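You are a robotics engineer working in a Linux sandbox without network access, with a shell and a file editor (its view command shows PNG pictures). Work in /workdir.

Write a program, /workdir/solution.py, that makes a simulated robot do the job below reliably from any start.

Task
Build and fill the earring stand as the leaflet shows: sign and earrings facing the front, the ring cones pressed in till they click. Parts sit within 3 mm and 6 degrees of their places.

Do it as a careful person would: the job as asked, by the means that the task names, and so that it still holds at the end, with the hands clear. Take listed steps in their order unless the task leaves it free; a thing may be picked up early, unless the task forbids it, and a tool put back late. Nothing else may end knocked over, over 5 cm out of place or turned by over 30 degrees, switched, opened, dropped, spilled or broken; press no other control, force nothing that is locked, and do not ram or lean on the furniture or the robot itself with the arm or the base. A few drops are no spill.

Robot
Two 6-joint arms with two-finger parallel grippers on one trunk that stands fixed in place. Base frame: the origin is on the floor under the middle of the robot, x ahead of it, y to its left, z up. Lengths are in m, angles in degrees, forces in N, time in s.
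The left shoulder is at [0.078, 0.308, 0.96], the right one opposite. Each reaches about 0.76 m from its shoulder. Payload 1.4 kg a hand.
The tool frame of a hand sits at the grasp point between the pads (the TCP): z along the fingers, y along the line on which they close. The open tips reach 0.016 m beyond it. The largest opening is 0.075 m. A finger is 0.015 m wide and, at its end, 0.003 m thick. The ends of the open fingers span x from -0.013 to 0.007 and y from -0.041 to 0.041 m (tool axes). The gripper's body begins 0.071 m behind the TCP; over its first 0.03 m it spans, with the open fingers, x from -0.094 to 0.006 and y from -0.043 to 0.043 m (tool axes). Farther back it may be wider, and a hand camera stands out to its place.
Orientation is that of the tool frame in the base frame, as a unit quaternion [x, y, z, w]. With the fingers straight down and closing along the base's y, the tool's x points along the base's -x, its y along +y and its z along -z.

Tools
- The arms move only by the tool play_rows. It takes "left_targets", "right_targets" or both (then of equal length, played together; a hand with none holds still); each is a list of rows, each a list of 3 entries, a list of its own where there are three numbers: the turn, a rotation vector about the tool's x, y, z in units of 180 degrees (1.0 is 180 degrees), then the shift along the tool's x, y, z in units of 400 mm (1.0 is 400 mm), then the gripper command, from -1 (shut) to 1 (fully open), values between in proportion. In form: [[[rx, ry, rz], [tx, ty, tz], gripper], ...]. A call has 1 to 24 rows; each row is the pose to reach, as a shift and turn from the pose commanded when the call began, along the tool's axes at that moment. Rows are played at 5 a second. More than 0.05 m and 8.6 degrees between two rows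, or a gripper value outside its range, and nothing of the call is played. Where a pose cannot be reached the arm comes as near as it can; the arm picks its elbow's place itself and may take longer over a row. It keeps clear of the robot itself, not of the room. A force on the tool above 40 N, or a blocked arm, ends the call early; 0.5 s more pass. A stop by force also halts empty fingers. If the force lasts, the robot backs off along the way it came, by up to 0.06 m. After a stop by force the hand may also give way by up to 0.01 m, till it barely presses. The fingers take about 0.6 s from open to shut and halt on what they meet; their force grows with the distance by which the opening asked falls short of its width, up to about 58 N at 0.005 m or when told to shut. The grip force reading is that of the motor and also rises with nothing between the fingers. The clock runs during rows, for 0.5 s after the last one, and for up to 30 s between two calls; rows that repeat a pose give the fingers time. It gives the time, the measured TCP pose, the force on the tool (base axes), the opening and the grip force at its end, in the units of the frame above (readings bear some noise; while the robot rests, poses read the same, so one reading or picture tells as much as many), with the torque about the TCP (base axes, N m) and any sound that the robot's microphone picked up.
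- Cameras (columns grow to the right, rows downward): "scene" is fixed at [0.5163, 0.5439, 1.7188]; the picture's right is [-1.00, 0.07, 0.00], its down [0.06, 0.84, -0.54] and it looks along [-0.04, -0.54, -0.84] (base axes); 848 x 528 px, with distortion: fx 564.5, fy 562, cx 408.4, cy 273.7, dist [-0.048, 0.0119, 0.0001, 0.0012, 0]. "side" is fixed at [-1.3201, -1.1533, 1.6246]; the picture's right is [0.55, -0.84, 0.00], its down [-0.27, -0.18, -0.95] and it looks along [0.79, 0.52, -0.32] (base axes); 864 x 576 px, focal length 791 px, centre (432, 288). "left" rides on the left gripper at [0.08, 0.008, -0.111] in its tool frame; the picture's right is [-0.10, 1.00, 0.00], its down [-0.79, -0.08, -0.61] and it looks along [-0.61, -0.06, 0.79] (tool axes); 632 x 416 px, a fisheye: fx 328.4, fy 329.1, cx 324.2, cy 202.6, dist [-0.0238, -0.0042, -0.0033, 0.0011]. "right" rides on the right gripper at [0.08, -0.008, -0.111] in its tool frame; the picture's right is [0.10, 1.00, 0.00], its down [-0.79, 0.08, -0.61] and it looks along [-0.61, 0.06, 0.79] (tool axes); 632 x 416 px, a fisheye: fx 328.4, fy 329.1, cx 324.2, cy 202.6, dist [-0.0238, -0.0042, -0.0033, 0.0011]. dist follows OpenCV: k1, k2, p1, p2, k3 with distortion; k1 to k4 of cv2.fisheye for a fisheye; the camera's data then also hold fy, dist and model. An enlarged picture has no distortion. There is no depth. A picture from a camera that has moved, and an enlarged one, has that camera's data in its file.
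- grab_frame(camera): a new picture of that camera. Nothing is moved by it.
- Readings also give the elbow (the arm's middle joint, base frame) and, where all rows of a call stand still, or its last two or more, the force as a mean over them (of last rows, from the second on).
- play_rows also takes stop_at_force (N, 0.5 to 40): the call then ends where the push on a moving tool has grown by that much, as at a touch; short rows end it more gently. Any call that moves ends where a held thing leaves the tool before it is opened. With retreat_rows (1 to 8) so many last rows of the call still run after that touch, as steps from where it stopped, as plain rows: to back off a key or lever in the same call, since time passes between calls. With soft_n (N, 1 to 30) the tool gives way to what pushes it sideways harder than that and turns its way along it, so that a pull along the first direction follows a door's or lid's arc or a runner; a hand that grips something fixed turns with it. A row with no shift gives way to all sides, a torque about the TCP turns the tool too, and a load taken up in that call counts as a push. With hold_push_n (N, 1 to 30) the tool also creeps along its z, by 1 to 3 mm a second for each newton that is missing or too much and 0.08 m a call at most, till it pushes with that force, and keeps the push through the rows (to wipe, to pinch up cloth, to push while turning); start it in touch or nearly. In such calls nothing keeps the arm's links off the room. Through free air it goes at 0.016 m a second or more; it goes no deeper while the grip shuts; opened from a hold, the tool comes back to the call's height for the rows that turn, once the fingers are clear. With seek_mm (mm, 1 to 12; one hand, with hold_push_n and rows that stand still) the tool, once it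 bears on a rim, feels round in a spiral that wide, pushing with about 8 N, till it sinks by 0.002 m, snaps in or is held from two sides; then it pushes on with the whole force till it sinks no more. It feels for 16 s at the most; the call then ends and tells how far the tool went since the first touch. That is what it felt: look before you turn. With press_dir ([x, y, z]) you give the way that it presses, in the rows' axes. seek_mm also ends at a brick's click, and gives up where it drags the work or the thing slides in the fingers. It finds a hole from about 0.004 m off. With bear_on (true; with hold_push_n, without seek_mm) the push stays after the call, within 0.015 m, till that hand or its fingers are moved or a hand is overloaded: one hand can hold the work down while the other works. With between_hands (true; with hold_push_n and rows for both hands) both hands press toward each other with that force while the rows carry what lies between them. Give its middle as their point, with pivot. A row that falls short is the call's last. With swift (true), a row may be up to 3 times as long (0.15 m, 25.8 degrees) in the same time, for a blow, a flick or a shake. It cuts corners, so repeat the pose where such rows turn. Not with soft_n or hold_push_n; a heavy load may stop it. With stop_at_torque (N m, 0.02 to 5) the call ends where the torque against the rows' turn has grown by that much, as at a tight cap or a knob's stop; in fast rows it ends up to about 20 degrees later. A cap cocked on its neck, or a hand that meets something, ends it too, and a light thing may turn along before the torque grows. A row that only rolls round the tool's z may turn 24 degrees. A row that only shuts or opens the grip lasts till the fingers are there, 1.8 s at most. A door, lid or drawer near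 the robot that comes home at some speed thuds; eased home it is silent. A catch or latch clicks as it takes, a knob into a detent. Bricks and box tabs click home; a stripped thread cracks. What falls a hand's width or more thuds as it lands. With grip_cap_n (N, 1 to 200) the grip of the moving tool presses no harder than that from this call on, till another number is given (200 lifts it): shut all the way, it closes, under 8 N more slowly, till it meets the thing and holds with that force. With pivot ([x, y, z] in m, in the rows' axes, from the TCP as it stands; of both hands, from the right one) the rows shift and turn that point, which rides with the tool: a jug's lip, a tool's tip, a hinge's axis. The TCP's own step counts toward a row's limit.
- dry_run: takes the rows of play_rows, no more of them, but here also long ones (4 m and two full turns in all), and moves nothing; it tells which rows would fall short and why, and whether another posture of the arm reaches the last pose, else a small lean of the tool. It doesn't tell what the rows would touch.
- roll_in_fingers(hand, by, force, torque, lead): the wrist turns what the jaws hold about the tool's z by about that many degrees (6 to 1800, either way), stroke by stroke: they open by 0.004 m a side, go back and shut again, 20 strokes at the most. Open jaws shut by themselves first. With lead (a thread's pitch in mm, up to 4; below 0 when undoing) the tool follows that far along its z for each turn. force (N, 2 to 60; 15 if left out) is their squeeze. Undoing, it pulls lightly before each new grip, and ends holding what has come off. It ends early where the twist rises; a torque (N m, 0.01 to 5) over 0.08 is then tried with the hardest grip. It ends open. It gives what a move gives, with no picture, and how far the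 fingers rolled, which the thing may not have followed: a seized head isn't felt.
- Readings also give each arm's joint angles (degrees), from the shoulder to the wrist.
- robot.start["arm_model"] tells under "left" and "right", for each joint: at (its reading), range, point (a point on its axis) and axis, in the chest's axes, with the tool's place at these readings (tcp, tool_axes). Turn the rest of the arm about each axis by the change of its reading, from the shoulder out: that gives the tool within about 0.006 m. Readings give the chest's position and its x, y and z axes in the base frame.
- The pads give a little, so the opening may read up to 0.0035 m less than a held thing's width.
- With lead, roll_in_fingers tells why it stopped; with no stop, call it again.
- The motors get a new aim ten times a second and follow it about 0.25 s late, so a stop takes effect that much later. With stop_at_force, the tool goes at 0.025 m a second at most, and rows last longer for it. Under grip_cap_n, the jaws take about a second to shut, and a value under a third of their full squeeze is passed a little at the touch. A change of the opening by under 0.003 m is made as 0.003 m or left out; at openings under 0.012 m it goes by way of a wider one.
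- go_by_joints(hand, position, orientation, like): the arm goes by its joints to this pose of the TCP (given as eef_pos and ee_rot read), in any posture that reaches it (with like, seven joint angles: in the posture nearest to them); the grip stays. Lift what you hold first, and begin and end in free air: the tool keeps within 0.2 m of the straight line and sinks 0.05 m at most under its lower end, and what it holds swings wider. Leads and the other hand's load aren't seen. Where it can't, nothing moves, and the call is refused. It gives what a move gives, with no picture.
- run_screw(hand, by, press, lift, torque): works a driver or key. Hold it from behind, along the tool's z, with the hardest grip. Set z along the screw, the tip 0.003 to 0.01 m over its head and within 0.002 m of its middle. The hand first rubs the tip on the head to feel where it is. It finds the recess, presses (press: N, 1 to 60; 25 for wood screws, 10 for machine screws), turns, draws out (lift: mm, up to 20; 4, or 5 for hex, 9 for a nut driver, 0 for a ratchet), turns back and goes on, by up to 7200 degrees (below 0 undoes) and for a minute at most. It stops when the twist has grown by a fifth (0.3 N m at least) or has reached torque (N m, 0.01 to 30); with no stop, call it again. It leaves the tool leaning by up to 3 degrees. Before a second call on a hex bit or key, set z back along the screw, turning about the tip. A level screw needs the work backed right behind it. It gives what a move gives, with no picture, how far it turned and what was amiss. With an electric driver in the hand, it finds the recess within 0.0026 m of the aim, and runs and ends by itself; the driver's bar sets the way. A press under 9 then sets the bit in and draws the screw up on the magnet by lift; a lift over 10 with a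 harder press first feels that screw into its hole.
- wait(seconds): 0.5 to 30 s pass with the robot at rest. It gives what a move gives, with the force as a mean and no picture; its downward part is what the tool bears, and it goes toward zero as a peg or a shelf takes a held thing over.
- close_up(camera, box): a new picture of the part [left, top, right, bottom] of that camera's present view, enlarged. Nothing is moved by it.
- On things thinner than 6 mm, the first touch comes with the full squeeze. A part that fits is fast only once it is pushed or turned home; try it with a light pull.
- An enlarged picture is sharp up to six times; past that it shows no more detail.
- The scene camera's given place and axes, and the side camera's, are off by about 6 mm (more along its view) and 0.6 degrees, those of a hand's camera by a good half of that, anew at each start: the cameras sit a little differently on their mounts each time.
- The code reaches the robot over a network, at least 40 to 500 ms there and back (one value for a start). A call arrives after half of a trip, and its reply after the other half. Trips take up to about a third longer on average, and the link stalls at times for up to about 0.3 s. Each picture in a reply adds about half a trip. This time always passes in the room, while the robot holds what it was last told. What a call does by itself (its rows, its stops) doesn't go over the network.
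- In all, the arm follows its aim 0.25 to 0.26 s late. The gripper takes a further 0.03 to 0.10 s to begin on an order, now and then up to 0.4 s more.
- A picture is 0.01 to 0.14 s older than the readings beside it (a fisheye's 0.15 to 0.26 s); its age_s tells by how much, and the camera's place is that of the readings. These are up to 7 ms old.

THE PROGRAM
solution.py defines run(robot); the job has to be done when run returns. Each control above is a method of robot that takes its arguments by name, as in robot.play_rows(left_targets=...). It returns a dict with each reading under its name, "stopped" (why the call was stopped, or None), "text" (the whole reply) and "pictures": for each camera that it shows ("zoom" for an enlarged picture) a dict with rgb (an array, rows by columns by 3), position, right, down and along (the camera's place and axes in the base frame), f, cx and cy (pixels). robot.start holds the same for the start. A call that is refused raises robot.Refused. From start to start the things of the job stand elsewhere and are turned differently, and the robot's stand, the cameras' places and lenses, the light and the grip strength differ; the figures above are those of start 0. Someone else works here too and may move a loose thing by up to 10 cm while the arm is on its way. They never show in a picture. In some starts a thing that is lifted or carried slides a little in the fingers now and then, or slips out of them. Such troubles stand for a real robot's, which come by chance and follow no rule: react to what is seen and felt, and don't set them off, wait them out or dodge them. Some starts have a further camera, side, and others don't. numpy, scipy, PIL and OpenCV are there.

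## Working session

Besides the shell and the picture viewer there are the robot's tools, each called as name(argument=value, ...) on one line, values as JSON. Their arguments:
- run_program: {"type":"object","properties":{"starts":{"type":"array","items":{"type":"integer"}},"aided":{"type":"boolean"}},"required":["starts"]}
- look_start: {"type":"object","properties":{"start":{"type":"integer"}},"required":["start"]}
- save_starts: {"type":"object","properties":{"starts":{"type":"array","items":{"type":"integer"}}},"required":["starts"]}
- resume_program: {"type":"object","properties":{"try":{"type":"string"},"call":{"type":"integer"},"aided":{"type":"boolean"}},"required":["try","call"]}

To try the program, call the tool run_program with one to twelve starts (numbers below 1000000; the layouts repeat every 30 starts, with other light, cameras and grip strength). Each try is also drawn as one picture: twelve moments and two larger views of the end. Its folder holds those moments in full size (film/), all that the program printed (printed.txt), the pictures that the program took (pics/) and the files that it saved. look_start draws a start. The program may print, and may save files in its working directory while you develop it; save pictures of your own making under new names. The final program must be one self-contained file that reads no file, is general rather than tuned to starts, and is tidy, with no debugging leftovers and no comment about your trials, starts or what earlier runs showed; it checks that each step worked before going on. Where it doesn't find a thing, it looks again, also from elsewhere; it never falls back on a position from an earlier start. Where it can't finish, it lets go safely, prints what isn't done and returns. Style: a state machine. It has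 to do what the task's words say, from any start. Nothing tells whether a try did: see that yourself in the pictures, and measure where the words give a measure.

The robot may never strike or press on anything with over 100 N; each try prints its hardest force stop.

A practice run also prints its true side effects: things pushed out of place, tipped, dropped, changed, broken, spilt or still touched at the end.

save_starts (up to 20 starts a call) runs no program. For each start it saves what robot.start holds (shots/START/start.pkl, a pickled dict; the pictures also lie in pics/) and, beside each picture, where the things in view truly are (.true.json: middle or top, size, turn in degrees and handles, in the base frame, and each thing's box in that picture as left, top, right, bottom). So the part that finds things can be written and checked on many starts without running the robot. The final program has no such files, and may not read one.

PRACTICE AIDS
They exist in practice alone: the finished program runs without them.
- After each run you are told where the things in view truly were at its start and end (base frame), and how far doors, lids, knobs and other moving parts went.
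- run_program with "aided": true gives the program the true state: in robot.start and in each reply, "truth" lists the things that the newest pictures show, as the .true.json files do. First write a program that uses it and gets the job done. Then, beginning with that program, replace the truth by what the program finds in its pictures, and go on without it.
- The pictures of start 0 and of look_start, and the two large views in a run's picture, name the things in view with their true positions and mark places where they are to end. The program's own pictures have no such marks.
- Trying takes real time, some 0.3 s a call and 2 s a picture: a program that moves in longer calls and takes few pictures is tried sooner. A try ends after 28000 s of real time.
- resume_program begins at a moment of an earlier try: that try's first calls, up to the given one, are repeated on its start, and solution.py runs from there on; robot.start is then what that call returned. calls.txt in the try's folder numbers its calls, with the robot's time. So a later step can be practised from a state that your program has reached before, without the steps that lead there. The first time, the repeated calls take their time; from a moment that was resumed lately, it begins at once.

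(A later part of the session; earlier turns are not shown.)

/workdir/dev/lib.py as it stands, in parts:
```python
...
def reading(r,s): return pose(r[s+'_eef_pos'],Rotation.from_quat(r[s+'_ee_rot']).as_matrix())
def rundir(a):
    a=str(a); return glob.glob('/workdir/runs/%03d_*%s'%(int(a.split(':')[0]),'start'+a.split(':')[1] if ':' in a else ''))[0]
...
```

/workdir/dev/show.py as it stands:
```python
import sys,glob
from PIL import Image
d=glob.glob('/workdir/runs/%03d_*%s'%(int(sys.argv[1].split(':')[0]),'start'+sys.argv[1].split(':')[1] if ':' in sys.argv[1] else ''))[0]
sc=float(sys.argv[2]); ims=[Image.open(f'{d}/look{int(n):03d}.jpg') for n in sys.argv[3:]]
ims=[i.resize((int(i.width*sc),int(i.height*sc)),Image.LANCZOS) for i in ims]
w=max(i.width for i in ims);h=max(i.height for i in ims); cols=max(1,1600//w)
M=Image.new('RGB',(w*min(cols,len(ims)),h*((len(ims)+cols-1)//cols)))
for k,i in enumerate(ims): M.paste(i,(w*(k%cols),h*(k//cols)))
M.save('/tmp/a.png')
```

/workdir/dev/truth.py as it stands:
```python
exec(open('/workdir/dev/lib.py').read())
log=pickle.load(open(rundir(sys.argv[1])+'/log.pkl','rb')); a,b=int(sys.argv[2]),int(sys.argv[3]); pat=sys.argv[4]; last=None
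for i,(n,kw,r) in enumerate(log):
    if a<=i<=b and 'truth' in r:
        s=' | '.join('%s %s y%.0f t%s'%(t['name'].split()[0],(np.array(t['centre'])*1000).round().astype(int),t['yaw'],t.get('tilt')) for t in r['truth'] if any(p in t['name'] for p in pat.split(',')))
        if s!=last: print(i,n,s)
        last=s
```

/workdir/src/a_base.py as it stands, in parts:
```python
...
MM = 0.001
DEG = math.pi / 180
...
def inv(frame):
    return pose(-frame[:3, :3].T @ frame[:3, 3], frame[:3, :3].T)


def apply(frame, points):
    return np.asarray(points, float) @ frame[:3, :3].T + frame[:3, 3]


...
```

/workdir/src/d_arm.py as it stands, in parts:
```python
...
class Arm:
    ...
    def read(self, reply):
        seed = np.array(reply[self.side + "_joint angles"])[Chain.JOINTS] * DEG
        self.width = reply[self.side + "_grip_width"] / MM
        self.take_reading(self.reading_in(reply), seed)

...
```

View /tmp/a.png

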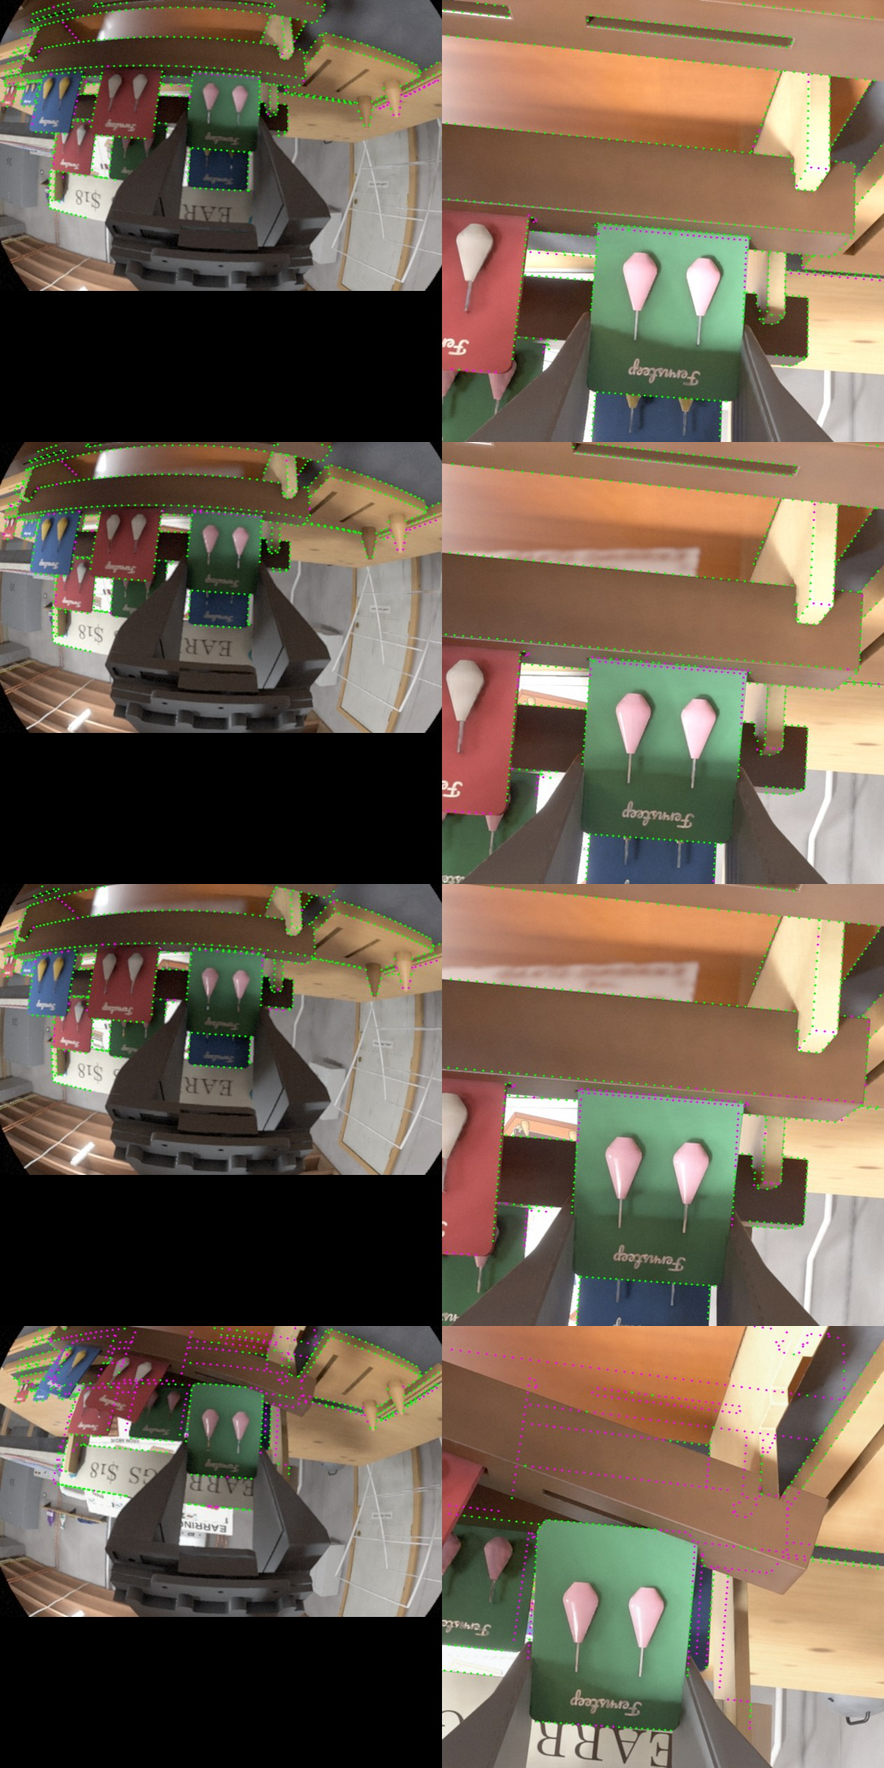

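```bash
cd /workdir; cat dev/lib.py | head -40; cat > dev/cards.py <<'EOF'
exec(open('/workdir/dev/lib.py').read())
import re
run=int(sys.argv[1]); kind=sys.argv[2]; pat={'card':'card','rail':'rail','sign':'sign','cheek':'cheek','cone':'cone'}[kind]
rows=[]
for d in sorted(glob.glob('/workdir/runs/%03d_start*'%run)):
    log=pickle.load(open(d+'/log.pkl','rb')); txt=open(d+'/log.txt').read(); cur=None
    for m in re.finditer(r'\[(\d+)\] +(=====[^\n]*|\[[^\n]*\n +pressed[^\n]*)',txt):
        if m.group(2).startswith('====='):
            if 'take' not in m.group(2): cur=m.group(2)
            continue
        if kind not in cur: continue
        nums=[np.array(x.split(),float) for x in re.findall(r'\[([^\]]*)\]',m.group(2))]
        place=np.array(re.findall(r'\[([^\]]*)\]',cur)[1].split(),float)
        tr=[r for n,k,r in log[:int(m.group(1))+1] if 'truth' in r][-1]['truth']
        c=[t for t in tr if pat in t['name'] and (kind=='sign' or 'sign' not in t['name'])]
        if not c: continue
        t=min(c,key=lambda t:np.linalg.norm(np.array(t['centre'])*1000-place-[0,0,28 if kind=='card' else 11]))
        rows.append((d.split('start')[1],m.group(1),nums,t))
for s,call,nums,t in rows[:int(sys.argv[3]) if len(sys.argv)>3 else 0]:
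    print(s,call,' '.join('%.0f/%.0f'%(n[0],n[2]) for n in nums[:-2]),'|',nums[-2],nums[-1][1],'true z %.0f t %s'%(t['centre'][2]*1000,t.get('tilt')))
P=np.array([np.r_[n[-2],n[-1],t.get('tilt') or 0,((t['centre'][2]*1000-822+14)%28)-14] for _,_,n,t in rows])
print(len(P),'mean',P.mean(0),'\nsd',P.std(0),'\nmin',P.min(0),'\nmax',P.max(0)); print('corr x/tilt',np.corrcoef(P[:,0],P[:,6])[0,1],'z/z',np.corrcoef(P[:,2],P[:,7])[0,1])
EOF
python3 dev/cards.py 28 card 45
```

```text
for f in open('/workdir/dev/core').read().split(): exec(open('/workdir/'+f).read())
import pickle,sys,glob,json,os,time
from PIL import Image
np.set_printoptions(precision=2,suppress=True,linewidth=220)
def reading(r,s): return pose(r[s+'_eef_pos'],Rotation.from_quat(r[s+'_ee_rot']).as_matrix())
def rundir(a):
    a=str(a); return glob.glob('/workdir/runs/%03d_*%s'%(int(a.split(':')[0]),'start'+a.split(':')[1] if ':' in a else ''))[0]
def load_pic(f):
    c = json.load(open(f.replace('.png', '.json'))); c = {k: (np.array(v) if isinstance(v, list) else v) for k, v in c.items()}
    c['rgb'] = np.array(Image.open(f).convert('RGB')); return c
def save_row(ims, f='/tmp/a.png', cols=None):
    cols = cols or len(ims); h = max(i.shape[0] for i in ims); w = max(i.shape[1] for i in ims)
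    M = np.zeros((h * ((len(ims) + cols - 1) // cols), w * cols, 3), np.uint8)
    for k, i in enumerate(ims): M[h * (k // cols):h * (k // cols) + i.shape[0], w * (k % cols):w * (k % cols) + i.shape[1]] = i
    Image.fromarray(M).save(f)
102 439 -3/11 -2/11 -1/11 2/10 0/1 0/0 | [ 0.3 -0.5  0.1] -0.5 true z 878 t 2
102 476 -4/11 -3/11 1/10 1/10 0/1 -0/0 | [-0.1 -0.6  0.1] 0.2 true z 878 t 2
102 521 -3/11 -2/11 -0/10 1/10 -1/0 -1/0 | [-0.5 -1.2  0.3] -0.1 true z 878 t 1
102 560 -2/11 -2/11 0/8 2/5 1/1 2/1 | [ 1.1 -0.2  0.2] -0.1 true z 850 t 1
102 597 -4/11 -4/11 -3/11 1/7 0/1 -0/1 | [ 0.2 -0.3  0.1] -0.3 true z 850 t 3
102 636 -4/11 -3/11 2/11 2/11 1/10 -1/0 | [-0.1 -0.5  0.1] 1.3 true z 850 t 1
102 678 -3/12 -2/12 -1/12 2/10 -0/2 1/1 | [ 0.3 -0.6  0.3] 0.5 true z 822 t 1
102 715 -4/11 -2/11 0/9 1/8 -1/1 -0/1 | [0.3 0.1 0.4] 0.3 true z 822 t 2
102 755 -3/11 -2/11 0/8 1/5 1/0 -0/-0 | [ 0.5 -0.3 -0. ] 0.1 true z 822 t 3
107 455 -3/11 -2/12 1/10 2/10 1/0 1/0 | [-0.  -0.4  0.1] -0.3 true z 878 t 3
107 493 -3/11 -2/11 1/9 2/6 1/0 1/0 | [ 0.4 -0.9  0.1] -0.9 true z 878 t 1
107 533 -4/11 -3/11 0/9 1/9 0/1 -0/1 | [ 0.3 -0.9  0.2] 1.2 true z 878 t 2
107 572 -3/12 -2/12 0/8 2/8 1/1 0/0 | [ 0.2 -0.3  0.3] 0.2 true z 850 t 2
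107 612 -3/11 -3/11 0/9 1/8 1/1 1/1 | [ 0.2 -1.2  0.2] 0.1 true z 850 t 1
107 648 -2/7 -2/6 -1/5 0/3 1/1 0/1 | [-0.8 -1.2  1.1] -1.0 true z 850 t 0
107 693 -2/11 -1/11 0/9 2/8 1/1 1/1 | [ 0.7 -0.4  0.1] -0.7 true z 822 t 2
107 730 -4/12 -3/12 0/12 1/9 -0/1 -1/0 | [ 0.1 -0.1  0.3] 0.3 true z 822 t 2
107 770 -2/11 -2/11 1/12 2/9 1/0 1/0 | [ 0.7 -0.3 -0. ] 0.8 true z 822 t 2
61 420 -3/11 -2/11 -0/10 1/6 1/1 1/0 | [ 0.9 -0.4 -0. ] -0.2 true z 878 t 0
61 458 -3/11 -2/11 2/11 5/11 7/11 7/10 | [ 7.8  0.8 11.1] -1.3 true z 889 t 4
61 476 -3/11 -2/11 1/8 2/6 1/0 1/-0 | [ 0.2 -0.9  0. ] -0.5 true z 878 t 2
61 520 -3/11 -2/11 0/6 1/5 1/0 1/0 | [ 0.5 -1.2  0.4] -0.0 true z 878 t 2
61 562 -3/11 -2/11 1/11 1/8 -0/0 -0/-0 | [-0.1 -0.4  0.2] 0.0 true z 850 t 3
61 599 -3/11 -3/11 -0/9 1/8 1/-0 1/-0 | [ 0.1 -0.5  0.2] 0.8 true z 850 t 2
61 638 -2/11 -1/12 1/8 2/6 1/0 -0/-1 | [ 0.1 -0.6  0.2] -0.6 true z 850 t 3
61 683 -3/12 -3/12 1/9 2/7 2/1 2/1 | [ 0.5 -0.5  0.1] -0.2 true z 822 t 1
61 720 -3/11 -3/11 0/10 0/7 -0/0 -1/0 | [-0.1 -0.6  0.4] -0.5 true z 822 t 1
61 757 -4/11 -3/11 -0/10 1/10 0/0 -0/-0 | [-0.3 -0.7  0.4] 0.2 true z 822 t 1
67 451 -2/10 -1/10 0/5 2/1 2/-0 2/-1 | [0.5 0.5 0.2] -0.7 true z 878 t 2
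67 486 -1/10 -1/11 1/10 2/6 3/-0 3/-0 | [ 2.  -0.4  0.4] -0.3 true z 878 t 1
67 523 -3/11 -2/11 -0/11 1/7 2/0 1/-0 | [ 0.8 -0.8  0.6] -1.3 true z 878 t 1
67 560 -2/11 -2/11 1/7 1/5 1/-1 1/-1 | [ 0.1 -0.4  0.4] 0.3 true z 850 t 2
67 597 -3/11 -3/11 -0/11 1/8 1/0 0/-0 | [ 0.7 -0.4  0.2] 0.6 true z 850 t 1
67 638 -2/10 -2/10 0/10 1/6 1/-0 1/-0 | [ 0.4 -0.5  0.1] 0.1 true z 850 t 2
67 675 -2/10 -1/11 2/10 4/8 3/-0 3/-1 | [-0.   0.1  1. ] -0.1 true z 822 t 2
67 716 0/10 0/10 2/10 7/11 8/7 7/4 | [ 4.9 -0.1  1. ] -0.1 true z 823 t 5
67 753 -2/10 -1/10 -0/10 5/11 8/10 8/9 | [ 7.   0.7 10.6] -1.4 true z 833 t 2
67 771 -2/11 -2/11 -0/11 2/9 1/0 1/-1 | [ 1.3 -0.4  0.2] 0.2 true z 822 t 1
70 500 -4/11 -3/11 0/9 2/10 1/9 -2/-0 | [ 0.1 -0.4  0.4] 0.3 true z 878 t 1
70 541 -4/10 -3/11 0/11 0/6 1/-1 0/-1 | [0.3 0.8 0.2] -0.5 true z 878 t 3
70 591 -4/10 -2/10 2/9 2/8 1/0 1/-0 | [ 5.1 -0.6  0.3] -0.8 true z 878 t 1
70 630 -4/10 -2/11 0/8 2/5 -0/0 -0/0 | [-0.1  0.1  0.4] 0.1 true z 850 t 2
70 667 -4/10 -3/10 1/8 2/5 1/-1 0/-1 | [ 0.2 -0.7  0.2] -0.8 true z 850 t 2
70 709 -3/10 -2/10 -1/8 -0/8 3/4 2/1 | [ 3.1 -0.1  1.1] 0.3 true z 851 t 5
70 753 -2/10 -1/10 2/10 2/7 2/-0 1/-0 | [ 1.8 -0.4  0.2] -0.3 true z 822 t 2
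99 mean [ 0.87 -0.37  0.6   0.16 -0.23  0.29  2.22  0.4 ] 
sd [1.63 0.4  1.62 0.29 0.7  0.32 1.97 1.73] 
min [-0.8 -1.2 -0.3 -0.7 -2.3 -0.5  0.   0. ] 
max [ 7.8  0.8 11.1  1.   1.3  1.2 15.  11. ]
corr x/tilt 0.5196813340286311 z/z 0.9862987802189892
```

```bash
cd /workdir; grep -n -E "=====|TROUBLE" runs/028_start70/log.txt | tail -12 | cut -c1-140; n=$(grep -n "=====" runs/028_start70/log.txt | tail -1 | cut -d: -f1); sed -n "$n,\$p" runs/028_start70/log.txt | grep -v -E "~review|~cand" | head -24 | cut -c1-200
```

```text
505:[596]    ===== fit_in card right [ 0.67  0.   -0.74] [427.   33.3 819.9] [-4.  0. 47.]
522:[635]    ===== fit_in card right [ 0.67  0.   -0.74] [428.4  95.3 820.9] [-4.  0. 47.]
537:[672]    ===== fit_in card left [ 0.85  0.   -0.53] [428.2 157.7 821. ] [-4.  0. 47.]
553:[714]    ===== fit_in card right [ 0.67  0.   -0.74] [389.4  33.5 793.6] [-4.  0. 47.]
571:[758]    ===== fit_in card right [ 0.67  0.   -0.74] [389.3  95.6 793.5] [-4.  0. 47.]
586:[795]    ===== fit_in card right [ 0.77  0.   -0.64] [389.4 157.3 793.6] [-4.  0. 47.]
604:[832]    TROUBLE the card has slid in the fingers [0. 0. 0.] [0. 0. 0.]
605:[832]    TROUBLE the card sits badly in the hand [0. 0. 0.] [0. 0. 0.]
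637:[845]    TROUBLE the card sits badly in the hand [0. 0. 0.] [0. 0. 0.]
665:[872]    TROUBLE the card sits badly in the hand [0. 0. 0.] [0. 0. 0.]
693:[899]    TROUBLE the card sits badly in the hand [0. 0. 0.] [0. 0. 0.]
721:[926]    TROUBLE the card sits badly in the hand [0. 0. 0.] [0. 0. 0.]
[795]    ===== fit_in card right [ 0.77  0.   -0.64] [389.4 157.3 793.6] [-4.  0. 47.]
[799]      look153 r 0.81/298 cam 1.7 0.3 card 0.85/68 moved 0.9 0.1 0.1s
[802]      look154 r 0.81/688 cam 2.0 0.2 card 0.84/90 moved 0.3 0.1 0.2s
[802]    hover [-0.1  0.8 -0.5] [ 0.2  0.  -0.2]
[804]    grip 43.5 [-0.2 -0.5 -2.4] [-0.1  0.4  0. ]
[806]    lifted [ 8.2  0.9 18. ] [ 0.3 -1.6 -0. ]
[811]      look155 r 0.68/867 cam 1.2 0.2 card 0.50/126 moved 4.5 0.9 1.1s
[811]       ~hand  18.38 [-1. -0. 20.] [-0.  0. -0.] 0.51/127 ev 11
[817]      look156 r 0.68/1414 cam 2.3 0.5 card 0.56/127 moved 0.6 0.2 base 0.70/892 moved 1.2 0.2 cheek 0.68/27 moved 0.1 0.2 cheek 0.74/100 moved 0.2 0.2 rail 0.71/355 moved 0.2 0.2 1.6s
[817]       ~hand  19.08 [-8. -0. 16.] [ 0. 41.  0.] 0.57/127 ev 16
[822]      look157 r 0.62/1222 cam 1.5 0.5 card 0.52/124 moved 4.9 2.6 base 0.64/852 moved 0.3 0.2 cheek 0.53/43 moved 1.3 5.1 cheek 0.82/89 moved 0.9 0.4 rail 0.54/454 moved 0.5 0.7 2.4s
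[822]       ~hand  18.34 [ 2.  0. 35.] [-0.  6. -0.] 0.52/124 ev 12
[822]    hover [-2.4 -1.2  5.6] [ 0.3  3.4 -0.5]
[827]      look158 r 0.66/1085 cam 0.9 0.5 card 0.50/131 moved 3.3 0.7 base 0.67/725 moved 0.1 0.2 cheek 0.54/44 moved 0.5 0.1 cheek 0.77/96 moved 0.4 0.2 rail 0.61/354 moved 0.3 0.2 2.5s
[827]       ~hand  14.31 [-11.   0.  15.] [-0. 38. -0.] 0.50/131 ev 10
[827]    hover [-2.8 -1.  -3.6] [-0.1  1.1  0.1]
[832]      look159 r 0.63/1189 cam 0.9 0.2 card 0.45/131 moved 0.1 0.1 base 0.64/833 moved 0.2 0.0 cheek 0.54/44 moved 0.1 0.1 cheek 0.79/103 moved 0.1 0.0 rail 0.54/428 moved 0.1 0.0 2.0s
[832]       ~hand  24.18 [-6.  0. 13.] [ 0. 32. -0.] 0.45/131 ev 5
[832]    TROUBLE the card has slid in the fingers [0. 0. 0.] [0. 0. 0.]
[832]    TROUBLE the card sits badly in the hand [0. 0. 0.] [0. 0. 0.]
[836]      look160 r 0.68/755 cam 0.6 0.3  0.1s
[839]      look161 r 0.60/616 cam 1.1 0.0  0.3s
[842]      look162 l 0.65/669 cam 0.9 0.1  0.1s
[844]      look163 l 0.65/592 cam 0.8 0.2  0.1s
```

```bash
cd /workdir; python3 dev/show.py 28:70 0.62 154 155 156 157 158 159; python3 - <<'EOF'
exec(open('/workdir/dev/lib.py').read())
log=pickle.load(open(rundir('28:70')+'/log.pkl','rb'))
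for i in range(803,833):
    n,kw,r=log[i]
    if 'right_eef_pos' not in r or 'truth' not in r: continue
    T=reading(r,'right'); c=[t for t in r['truth'] if 'card' in t['name']]
    t=min(c,key=lambda t:np.linalg.norm(np.array(t['centre'])-T[:3,3]))
    print(i,n[:5],t['name'][:5],apply(inv(T),t['centre'])/MM,'tilt',t.get('tilt'),'yaw',t['yaw'],'hand lean %.0f'%(math.atan2(T[0,2],-T[2,2])/DEG),'w',r['right_grip_width'])
EOF
```

```text
803 play_ red e [18.62 -1.86 16.17] tilt 2 yaw -90.0 hand lean 52 w 0.0535
804 play_ red e [16.42 -1.14 16.58] tilt 2 yaw -90.0 hand lean 51 w 0.0435
805 play_ red e [17.42 -0.95 16.48] tilt 2 yaw -90.0 hand lean 51 w 0.0435
806 play_ red e [34.68 -2.49 22.01] tilt 1 yaw -90.0 hand lean 53 w 0.0432
807 play_ red e [35.04 -2.11 21.9 ] tilt 2 yaw -90.0 hand lean 53 w 0.0432
812 play_ red e [30.91 -7.69 23.58] tilt 12 yaw -88.0 hand lean 43 w 0.0432
813 play_ red e [31.08 -9.88 25.3 ] tilt 9 yaw -90.0 hand lean 44 w 0.0432
818 play_ green [-16.47  -2.76  34.33] tilt 4 yaw -90.0 hand lean 45 w 0.0432
823 play_ green [-20.48  -3.25  32.6 ] tilt 4 yaw -90.0 hand lean 48 w 0.0432
828 play_ green [-17.47  -4.52  34.16] tilt 4 yaw -90.0 hand lean 49 w 0.0432
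```

View /tmp/a.png

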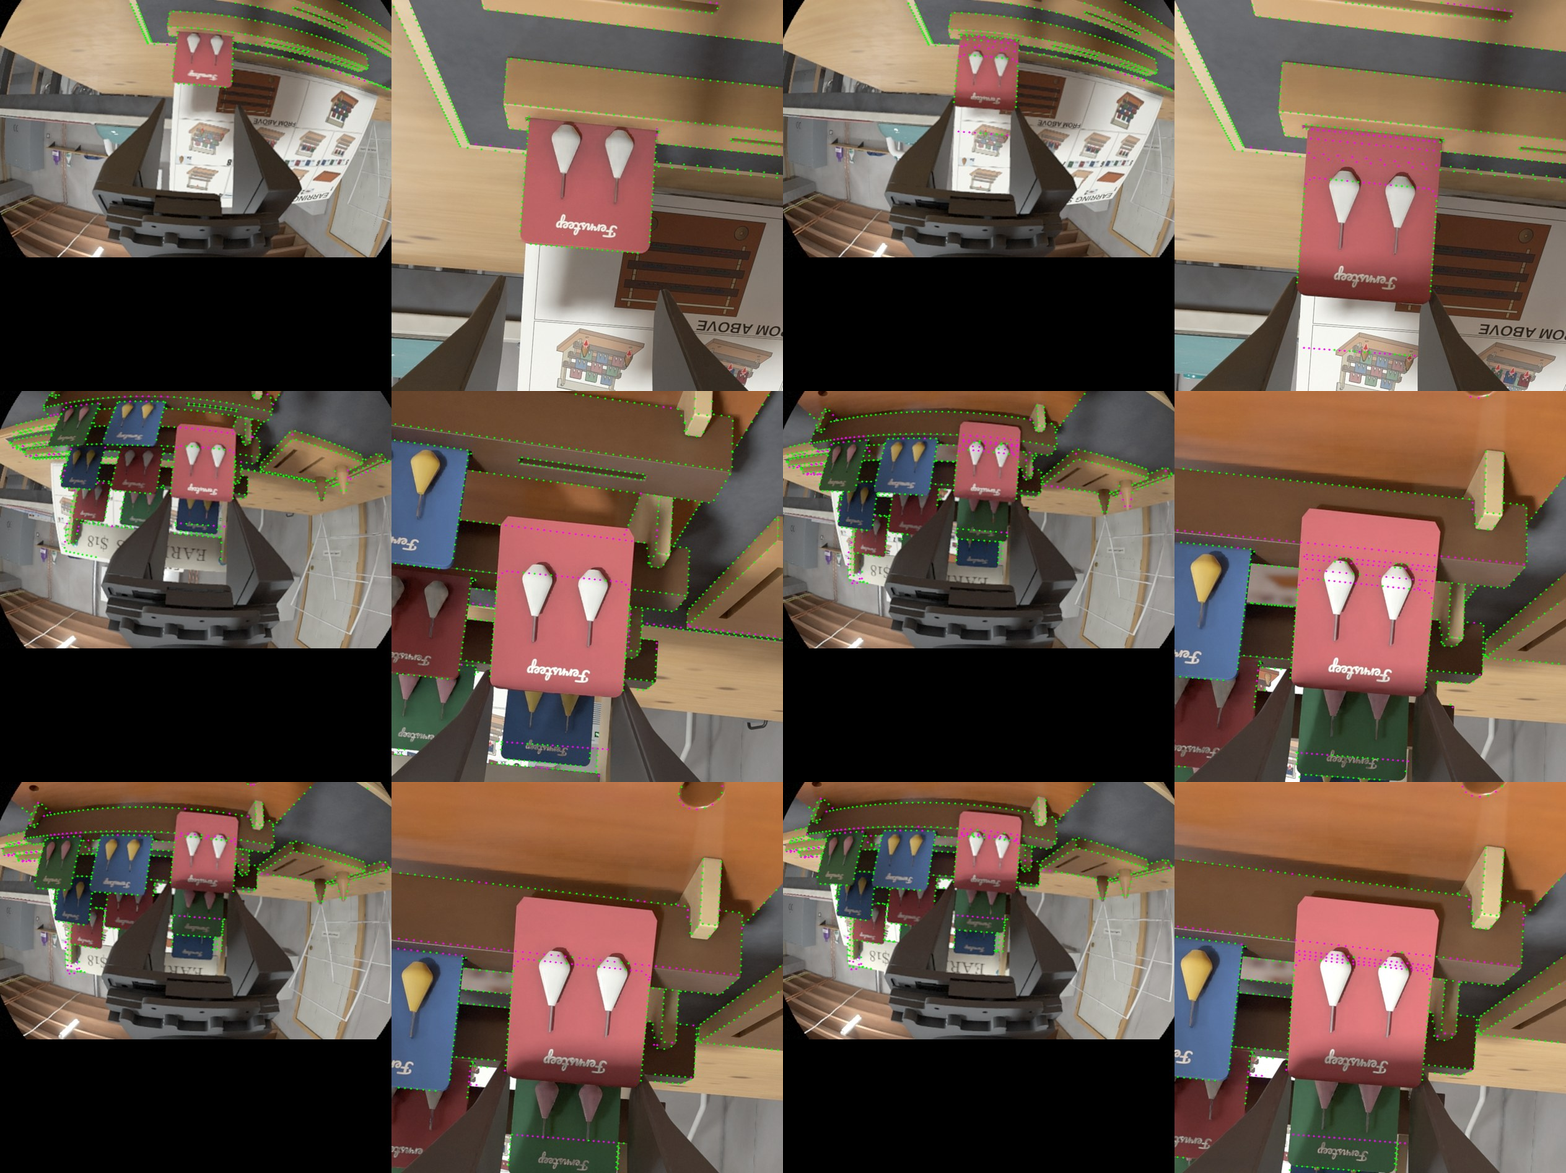

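```bash
cd /workdir; python3 - <<'EOF'
exec(open('/workdir/dev/lib.py').read())
log=pickle.load(open(rundir('28:70')+'/log.pkl','rb'))
for i in range(803,808):
    n,kw,r=log[i]; c=[t for t in r['truth'] if 'card' in t['name']]; T=reading(r,'right')
    t=min(c,key=lambda t:np.linalg.norm(np.array(t['centre'])-T[:3,3]))
    print(i,r['right_gripper_force'],r['right_grip_width'],T[:3,3]/MM,np.array(t['centre'])/MM,r['right_contact_force'])
EOF
cat dev/events.py | head -40; for r in 026 027 028; do grep -H -E "~hand|slid in|slipped|left the" runs/${r}_*/log.txt | sed -E 's/runs.//; s/.log.txt//; s/ +/ /g' | cut -c1-130; done | head -70
```

```text
803 0.1 0.0535 [ 580.8 -239.2  807.7] [ 582. -239.  783.] [0.3, 0.1, 0.4]
804 12.5 0.0435 [ 579.3 -239.6  806.2] [ 582. -239.  783.] [-0.7, 1.2, 0.8]
805 12.2 0.0435 [ 580.  -239.9  806.9] [ 582. -239.  783.] [-2.7, 0.2, 0.6]
806 10.2 0.0432 [ 586.3 -239.2  824. ] [ 583. -238.  783.] [-0.9, 0.0, 0.3]
807 10.1 0.0432 [ 587.4 -239.6  835.2] [ 584. -238.  794.] [0.2, -0.4, -1.4]
# lists things that moved while no hand was near them, and things that moved in a closed hand
exec(open('/workdir/dev/lib.py').read())
for d in sorted(glob.glob('/workdir/runs/%03d_*'%int(sys.argv[1]))):
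    if not os.path.exists(d+'/log.pkl'): continue
    log=pickle.load(open(d+'/log.pkl','rb')); print('==',d[-14:],len(log)); prev=None
    for i,(n,k,r) in enumerate(log):
        if 'truth' not in r or 'left_eef_pos' not in r or not r['truth']: continue
        if prev is not None:
            j,p=prev
            for t in r['truth']:
                same=[u for u in p['truth'] if u['name']==t['name']]
                if not same: continue
                c=np.array(t['centre']); u=min(same,key=lambda u:np.linalg.norm(np.array(u['centre'])-c)); 
                if np.linalg.norm(np.array(u['centre'])-c)<0.0035 and abs(u['tilt']-t['tilt'])<6: continue
                best=(1e9,)
                for s in ('left','right'):
                    for u in same:
                        a=apply(inv(reading(p,s)),u['centre']); b=apply(inv(reading(r,s)),c)
                        if np.linalg.norm(a)<0.13: best=min(best,(np.linalg.norm(a-b)/MM,s,(b-a)/MM,u['tilt'],t['tilt'],r[s+'_grip_width']),key=lambda x:x[0])
                if best[0]>1e8: print('  ',i,'MOVED',t['name'],u['centre'],'->',t['centre'],t['yaw'],t['tilt'])
                elif best[0]>float(sys.argv[2]) or abs(best[3]-best[4])>12: print('  ',i,'in hand',t['name'],best[1],best[2].round(0),'tilt',best[3],best[4],'w',best[5],t['centre'])
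        prev=i,r
026_start63:[254] TROUBLE the rail has slid in the fingers [0. 0. 0.] [0. 0. 0.]
026_start63:[650] TROUBLE the card has slid in the fingers [0. 0. 0.] [0. 0. 0.]
026_start67:[84] ~hand 52.39 [70. 0. 76.] [-0. -0. -0.] 0.61/260 ev 52
026_start67:[374] ~hand 43.72 [ 2. -0. 24.] [ 0. -12. -0.] 0.56/108 ev 13
026_start67:[374] TROUBLE the card has slid in the fingers [0. 0. 0.] [0. 0. 0.]
026_start67:[597] ~hand 33.21 [-1. -0. 19.] [ 0. -10. 0.] 0.49/99 ev 9
026_start67:[597] TROUBLE the card has slid in the fingers [0. 0. 0.] [0. 0. 0.]
026_start67:[602] ~hand 29.51 [ 4. -1. 21.] [-1. -8. -0.] 0.42/109 ev 2
026_start67:[624] ~hand 35.28 [-6. 1. 28.] [-0. 19. 0.] 0.44/107 ev 2
026_start67:[624] TROUBLE the card has slid in the fingers [0. 0. 0.] [0. 0. 0.]
026_start67:[649] ~hand 31.89 [-8. 0. 29.] [0. 4. 0.] 0.52/120 ev 11
026_start67:[655] ~hand 38.42 [ 4. -0. 27.] [-0. 2. 0.] 0.60/123 ev 20
026_start75:[410] ~hand 40.12 [-0. -0. 21.] [-0. -0. 0.] 0.60/235 ev 36
026_start75:[445] ~hand -3.63 [-0. 2. 24.] [ 6. 0. -0.] 0.33/238 ev -9
026_start75:[574] TROUBLE the card has slid in the fingers [0. 0. 0.] [0. 0. 0.]
026_start75:[580] ~hand 45.54 [ 1. 0. 26.] [-0. -4. 0.] 0.62/118 ev 22
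026_start75:[664] ~hand 47.12 [-0. -0. 24.] [ 0. -1. -0.] 0.57/119 ev 16
026_start83:[160] ~hand 92.85 [79. -0. 74.] [ 0. 11. -0.] 0.53/265 ev 22
026_start83:[160] TROUBLE the cheek has slid in the fingers [0. 0. 0.] [0. 0. 0.]
026_start83:[712] TROUBLE the left arm fell short: stopped in row 8 (left hand): the held thing left the tool; the commanded pose 
026_start85:[550] ~hand 46.91 [ 0. 0. 25.] [-0. -0. 0.] 0.62/106 ev 19
026_start85:[734] TROUBLE the left arm fell short: stopped in row 7 (left hand): the held thing left the tool; the commanded pose 
027_start83:[499] ~hand 48.93 [ 6. -1. 25.] [-0. -0. -0.] 0.61/134 ev 22
028_start107:[34] TROUBLE the right arm fell short: stopped in row 9 (right hand): the held thing left the tool; the commanded pos
028_start67:[34] TROUBLE the right arm fell short: stopped in row 12 (right hand): the held thing left the tool; the commanded pos
028_start67:[117] ~hand 51.82 [70. -0. 75.] [ 0. 0. -0.] 0.61/268 ev 52
028_start67:[698] ~hand 52.02 [ 0. 0. 14.] [0. 2. 0.] 0.56/125 ev 16
028_start67:[698] TROUBLE the card has slid in the fingers [0. 0. 0.] [0. 0. 0.]
028_start70:[327] TROUBLE the left arm fell short: stopped in row 8 (left hand): the held thing left the tool; the commanded pose 
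028_start70:[811] ~hand 18.38 [-1. -0. 20.] [-0. 0. -0.] 0.51/127 ev 11
028_start70:[817] ~hand 19.08 [-8. -0. 16.] [ 0. 41. 0.] 0.57/127 ev 16
028_start70:[822] ~hand 18.34 [ 2. 0. 35.] [-0. 6. -0.] 0.52/124 ev 12
028_start70:[827] ~hand 14.31 [-11. 0. 15.] [-0. 38. -0.] 0.50/131 ev 10
028_start70:[832] ~hand 24.18 [-6. 0. 13.] [ 0. 32. -0.] 0.45/131 ev 5
028_start70:[832] TROUBLE the card has slid in the fingers [0. 0. 0.] [0. 0. 0.]
028_start92:[532] ~hand 47.95 [ 1. 0. 22.] [ 0. -3. 0.] 0.58/117 ev 17
028_start94:[309] ~hand 68.54 [-0. 1. 18.] [ 5. 0. -0.] 0.57/231 ev 22
028_start95:[61] TROUBLE the left arm fell short: stopped in row 11 (left hand): the held thing left the tool; the commanded pose 
028_start95:[146] ~hand 50.56 [70. 0. 75.] [ 0. 0. -0.] 0.61/254 ev 50
028_start95:[728] TROUBLE the card has slid in the fingers [0. 0. 0.] [0. 0. 0.]
```

```bash
cd /workdir; n=$(grep -n "===== fit_in sign" runs/028_start118/log.txt | head -1 | cut -d: -f1); sed -n "$n,\$p" runs/028_start118/log.txt | grep -v -E "~review|~cand" | head -26 | sed -E 's/ +/ /g' | cut -c1-220; echo; grep -h "sits sign" runs/028_*/log.txt | sed -E 's/ +/ /g' | cut -c1-80 | head -30
```

```text
[340] ===== fit_in sign left [ 0. -0.83 -0.56] [492.3 -27.9 907.3] [ 0. 45. 36.]
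[344] look064 l 0.74/717 cam 7.7 0.8 sign 0.86/114 moved 0.2 0.2 0.2s
[347] look065 l 0.73/866 cam 2.6 0.2 sign 0.79/138 moved 0.6 0.6 0.2s
[347] hover [ 2.2 -1.7 4.2] [-0.9 -0.3 0.1]
[350] look066 l 0.74/870 cam 1.4 0.1 sign 0.81/152 moved 0.2 0.1 0.2s
[350] hover [-0.7 0.6 -1.9] [ 0.2 0.1 -0.2]
[352] grip 4.1 [-0.6 0.9 -0.4] [ 0.1 -0.1 -0.2]
[354] lifted [ 6.7 0.2 40.5] [-0.1 -2.2 0.2]
[357] look067 l 0.76/861 cam 0.9 0.2 sign 0.77/231 moved 0.7 0.5 0.2s
[361] look068 l 0.72/1088 cam 3.6 0.6 sign 0.80/229 moved 0.2 0.1 base 0.73/326 moved 1.7 0.5 cheek 0.76/116 moved 0.6 0.3 cheek 0.00/0 moved 0.0 0.0 0.2s
[364] look069 l 0.74/1276 cam 2.5 0.3 sign 0.82/231 moved 0.0 0.0 base 0.76/555 moved 1.2 0.4 cheek 0.70/106 moved 0.3 0.2 cheek 0.80/157 moved 0.2 0.6 0.8s
[364] hover [-1.2 -0.2 -3. ] [-0.1 0.2 -0. ]
[385] look070 l 0.75/1068 cam 3.3 0.3 sign 0.72/191 moved 0.3 0.3 base 0.82/457 moved 0.5 0.3 cheek 0.86/16 moved 0.3 0.4 cheek 0.81/172 moved 0.2 0.1 0.7s
[385] [ 3.1 -2.7 29.1] [ 1.5 -3.1 28.9] [ 0.1 -4.4 29.1] [-3.8 -4.3 28.8] [-2.1 -7.6 17.9] [-0.5 1.3 17.9] [ 0.6 5.1 17.4] [ 1.3 10. 16. ] [ 1.7 12.6 15.6] [ 1.7 14.6 15.7] [ 1.6 17.8 15.5] [ 2. 19.5 15.1] [ 2.1 20.6 14.
 pressed [4.5 3.9 4.3] [ 0.1 -1.2 -0.1]
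[390] look071 l 0.74/1155 cam 2.2 0.4 base 0.80/612 moved 0.3 0.2 cheek 0.75/109 moved 0.2 0.1 cheek 0.83/99 moved 0.1 0.1 sign 0.84/181 moved 4.1 0.8 0.3s
[390] sits sign [ 4. 1. -0.2] [-0.2 0.8 0.1]
[390] TROUBLE the sign does not sit well [0. 0. 0.] [0. 0. 0.]
[390] ===== fit_in sign left [ 0. -0.83 -0.56] [492.3 -31.6 907.4] [ 0. 45. 36.]
[393] look072 l 0.72/909 cam 3.9 0.1 sign 0.78/170 moved 0.2 0.1 0.2s
[396] look073 l 0.74/1109 cam 2.3 0.2 sign 0.84/188 moved 0.3 0.2 0.3s
[396] hover [-1.7 -0.4 0.1] [-0.3 -0.2 0.3]
[398] grip 4.1 [0.5 2.1 2.2] [-0.3 -0.3 -0.2]
[400] lifted [ 2. -1.1 37.1] [-1.1 -1. -0.3]
[403] look074 l 0.73/1089 cam 1.4 0.2 sign 0.84/233 moved 1.2 0.4 0.2s
[406] look075 l 0.73/1052 cam 1.7 0.1 sign 0.83/230 moved 0.1 0.0 base 0.73/309 moved 0.6 0.1 cheek 0.75/111 moved 0.3 0.1 cheek 0.00/0 moved 0.0 0.0 0.2s

[403] sits sign [ 0.7 0.2 -0. ] [ 0.2 0.1 -0.4]
[416] sits sign [0.8 0.1 0.1] [ 0.1 -0.1 -0. ]
[888] sits sign [1.5 3.1 0.5] [-0.3 1.9 0. ]
[390] sits sign [ 4. 1. -0.2] [-0.2 0.8 0.1]
[436] sits sign [4.3 2.2 0.1] [-0.2 0.8 0.1]
[482] sits sign [4.6 2. 0.3] [-0.2 1.1 0.1]
[528] sits sign [4.8 2.6 0.2] [-0.1 1. -0.1]
[579] sits sign [ 4.4 0.9 -0.1] [-0.3 0.7 0.2]
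[629] sits sign [5.8 2.5 0.2] [-0.2 -0.7 0.1]
[384] sits sign [ 0.2 -0.5 0.4] [ 0.1 -0.2 0.1]
[413] sits sign [ 0.9 -0.6 0.1] [ 0.1 0.1 -0.2]
[458] sits sign [ 0.1 -0.4 0.3] [-0.1 -0.2 -0.2]
[440] sits sign [-0.4 -0.1 0.3] [ 0. -0.4 -0.1]
[413] sits sign [-0.2 0. -0. ] [-0.1 -0.1 -0.1]
[355] sits sign [-0.9 -1.9 0.2] [-0.4 -0.6 -0.1]
[344] sits sign [-0.3 0.1 0.2] [ 0.1 -0.3 -0.2]
[424] sits sign [ 0.6 0.7 -0.3] [ 0.1 0.1 -0.2]
[901] sits sign [0.9 3.6 0.3] [ 0.1 -0.1 0.8]
[365] sits sign [-0.6 -0.4 0.3] [-0.1 -0.3 0.1]
```

```bash
cd /workdir; python3 dev/show.py 28:118 1.0 71 69; python3 dev/truth.py 28:118 340 400 sign,cheek | cut -c1-200 | tail -8;  python3 dev/truth.py 28:118 388 388 rail | cut -c1-200
```

```text
381 play_rows stepped [ 441 -114  848] y-90 t0 | stepped [439  82 847] y-90 t0 | earring [496 -14 935] y-89 t5
382 play_rows stepped [ 441 -114  847] y-90 t0 | stepped [439  82 847] y-90 t0 | earring [496 -15 935] y-89 t4
383 play_rows stepped [ 441 -114  847] y-90 t0 | stepped [439  82 847] y-90 t0 | earring [496 -15 935] y-89 t5
386 play_rows stepped [ 441 -115  847] y-90 t0 | stepped [439  81 847] y-90 t0 | earring [496 -15 935] y-89 t5
387 play_rows stepped [ 441 -115  847] y-90 t0 | stepped [439  81 847] y-90 t0 | earring [496 -16 928] y-90 t0
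398 play_rows stepped [ 441 -115  847] y-90 t0 | stepped [440  81 848] y-90 t0 | earring [497 -16 928] y-90 t1
399 play_rows stepped [ 441 -115  848] y-90 t0 | stepped [440  81 848] y-90 t0 | earring [497 -18 931] y-90 t1
400 play_rows stepped [ 441 -115  847] y-90 t0 | stepped [440  81 847] y-90 t0 | earring [499 -17 965] y-90 t2
388 play_rows slotted [387 -17 794] y-89 t0 | slotted [463 -17 850] y-89 t0 | slotted [426 -17 822] y-89 t0
```

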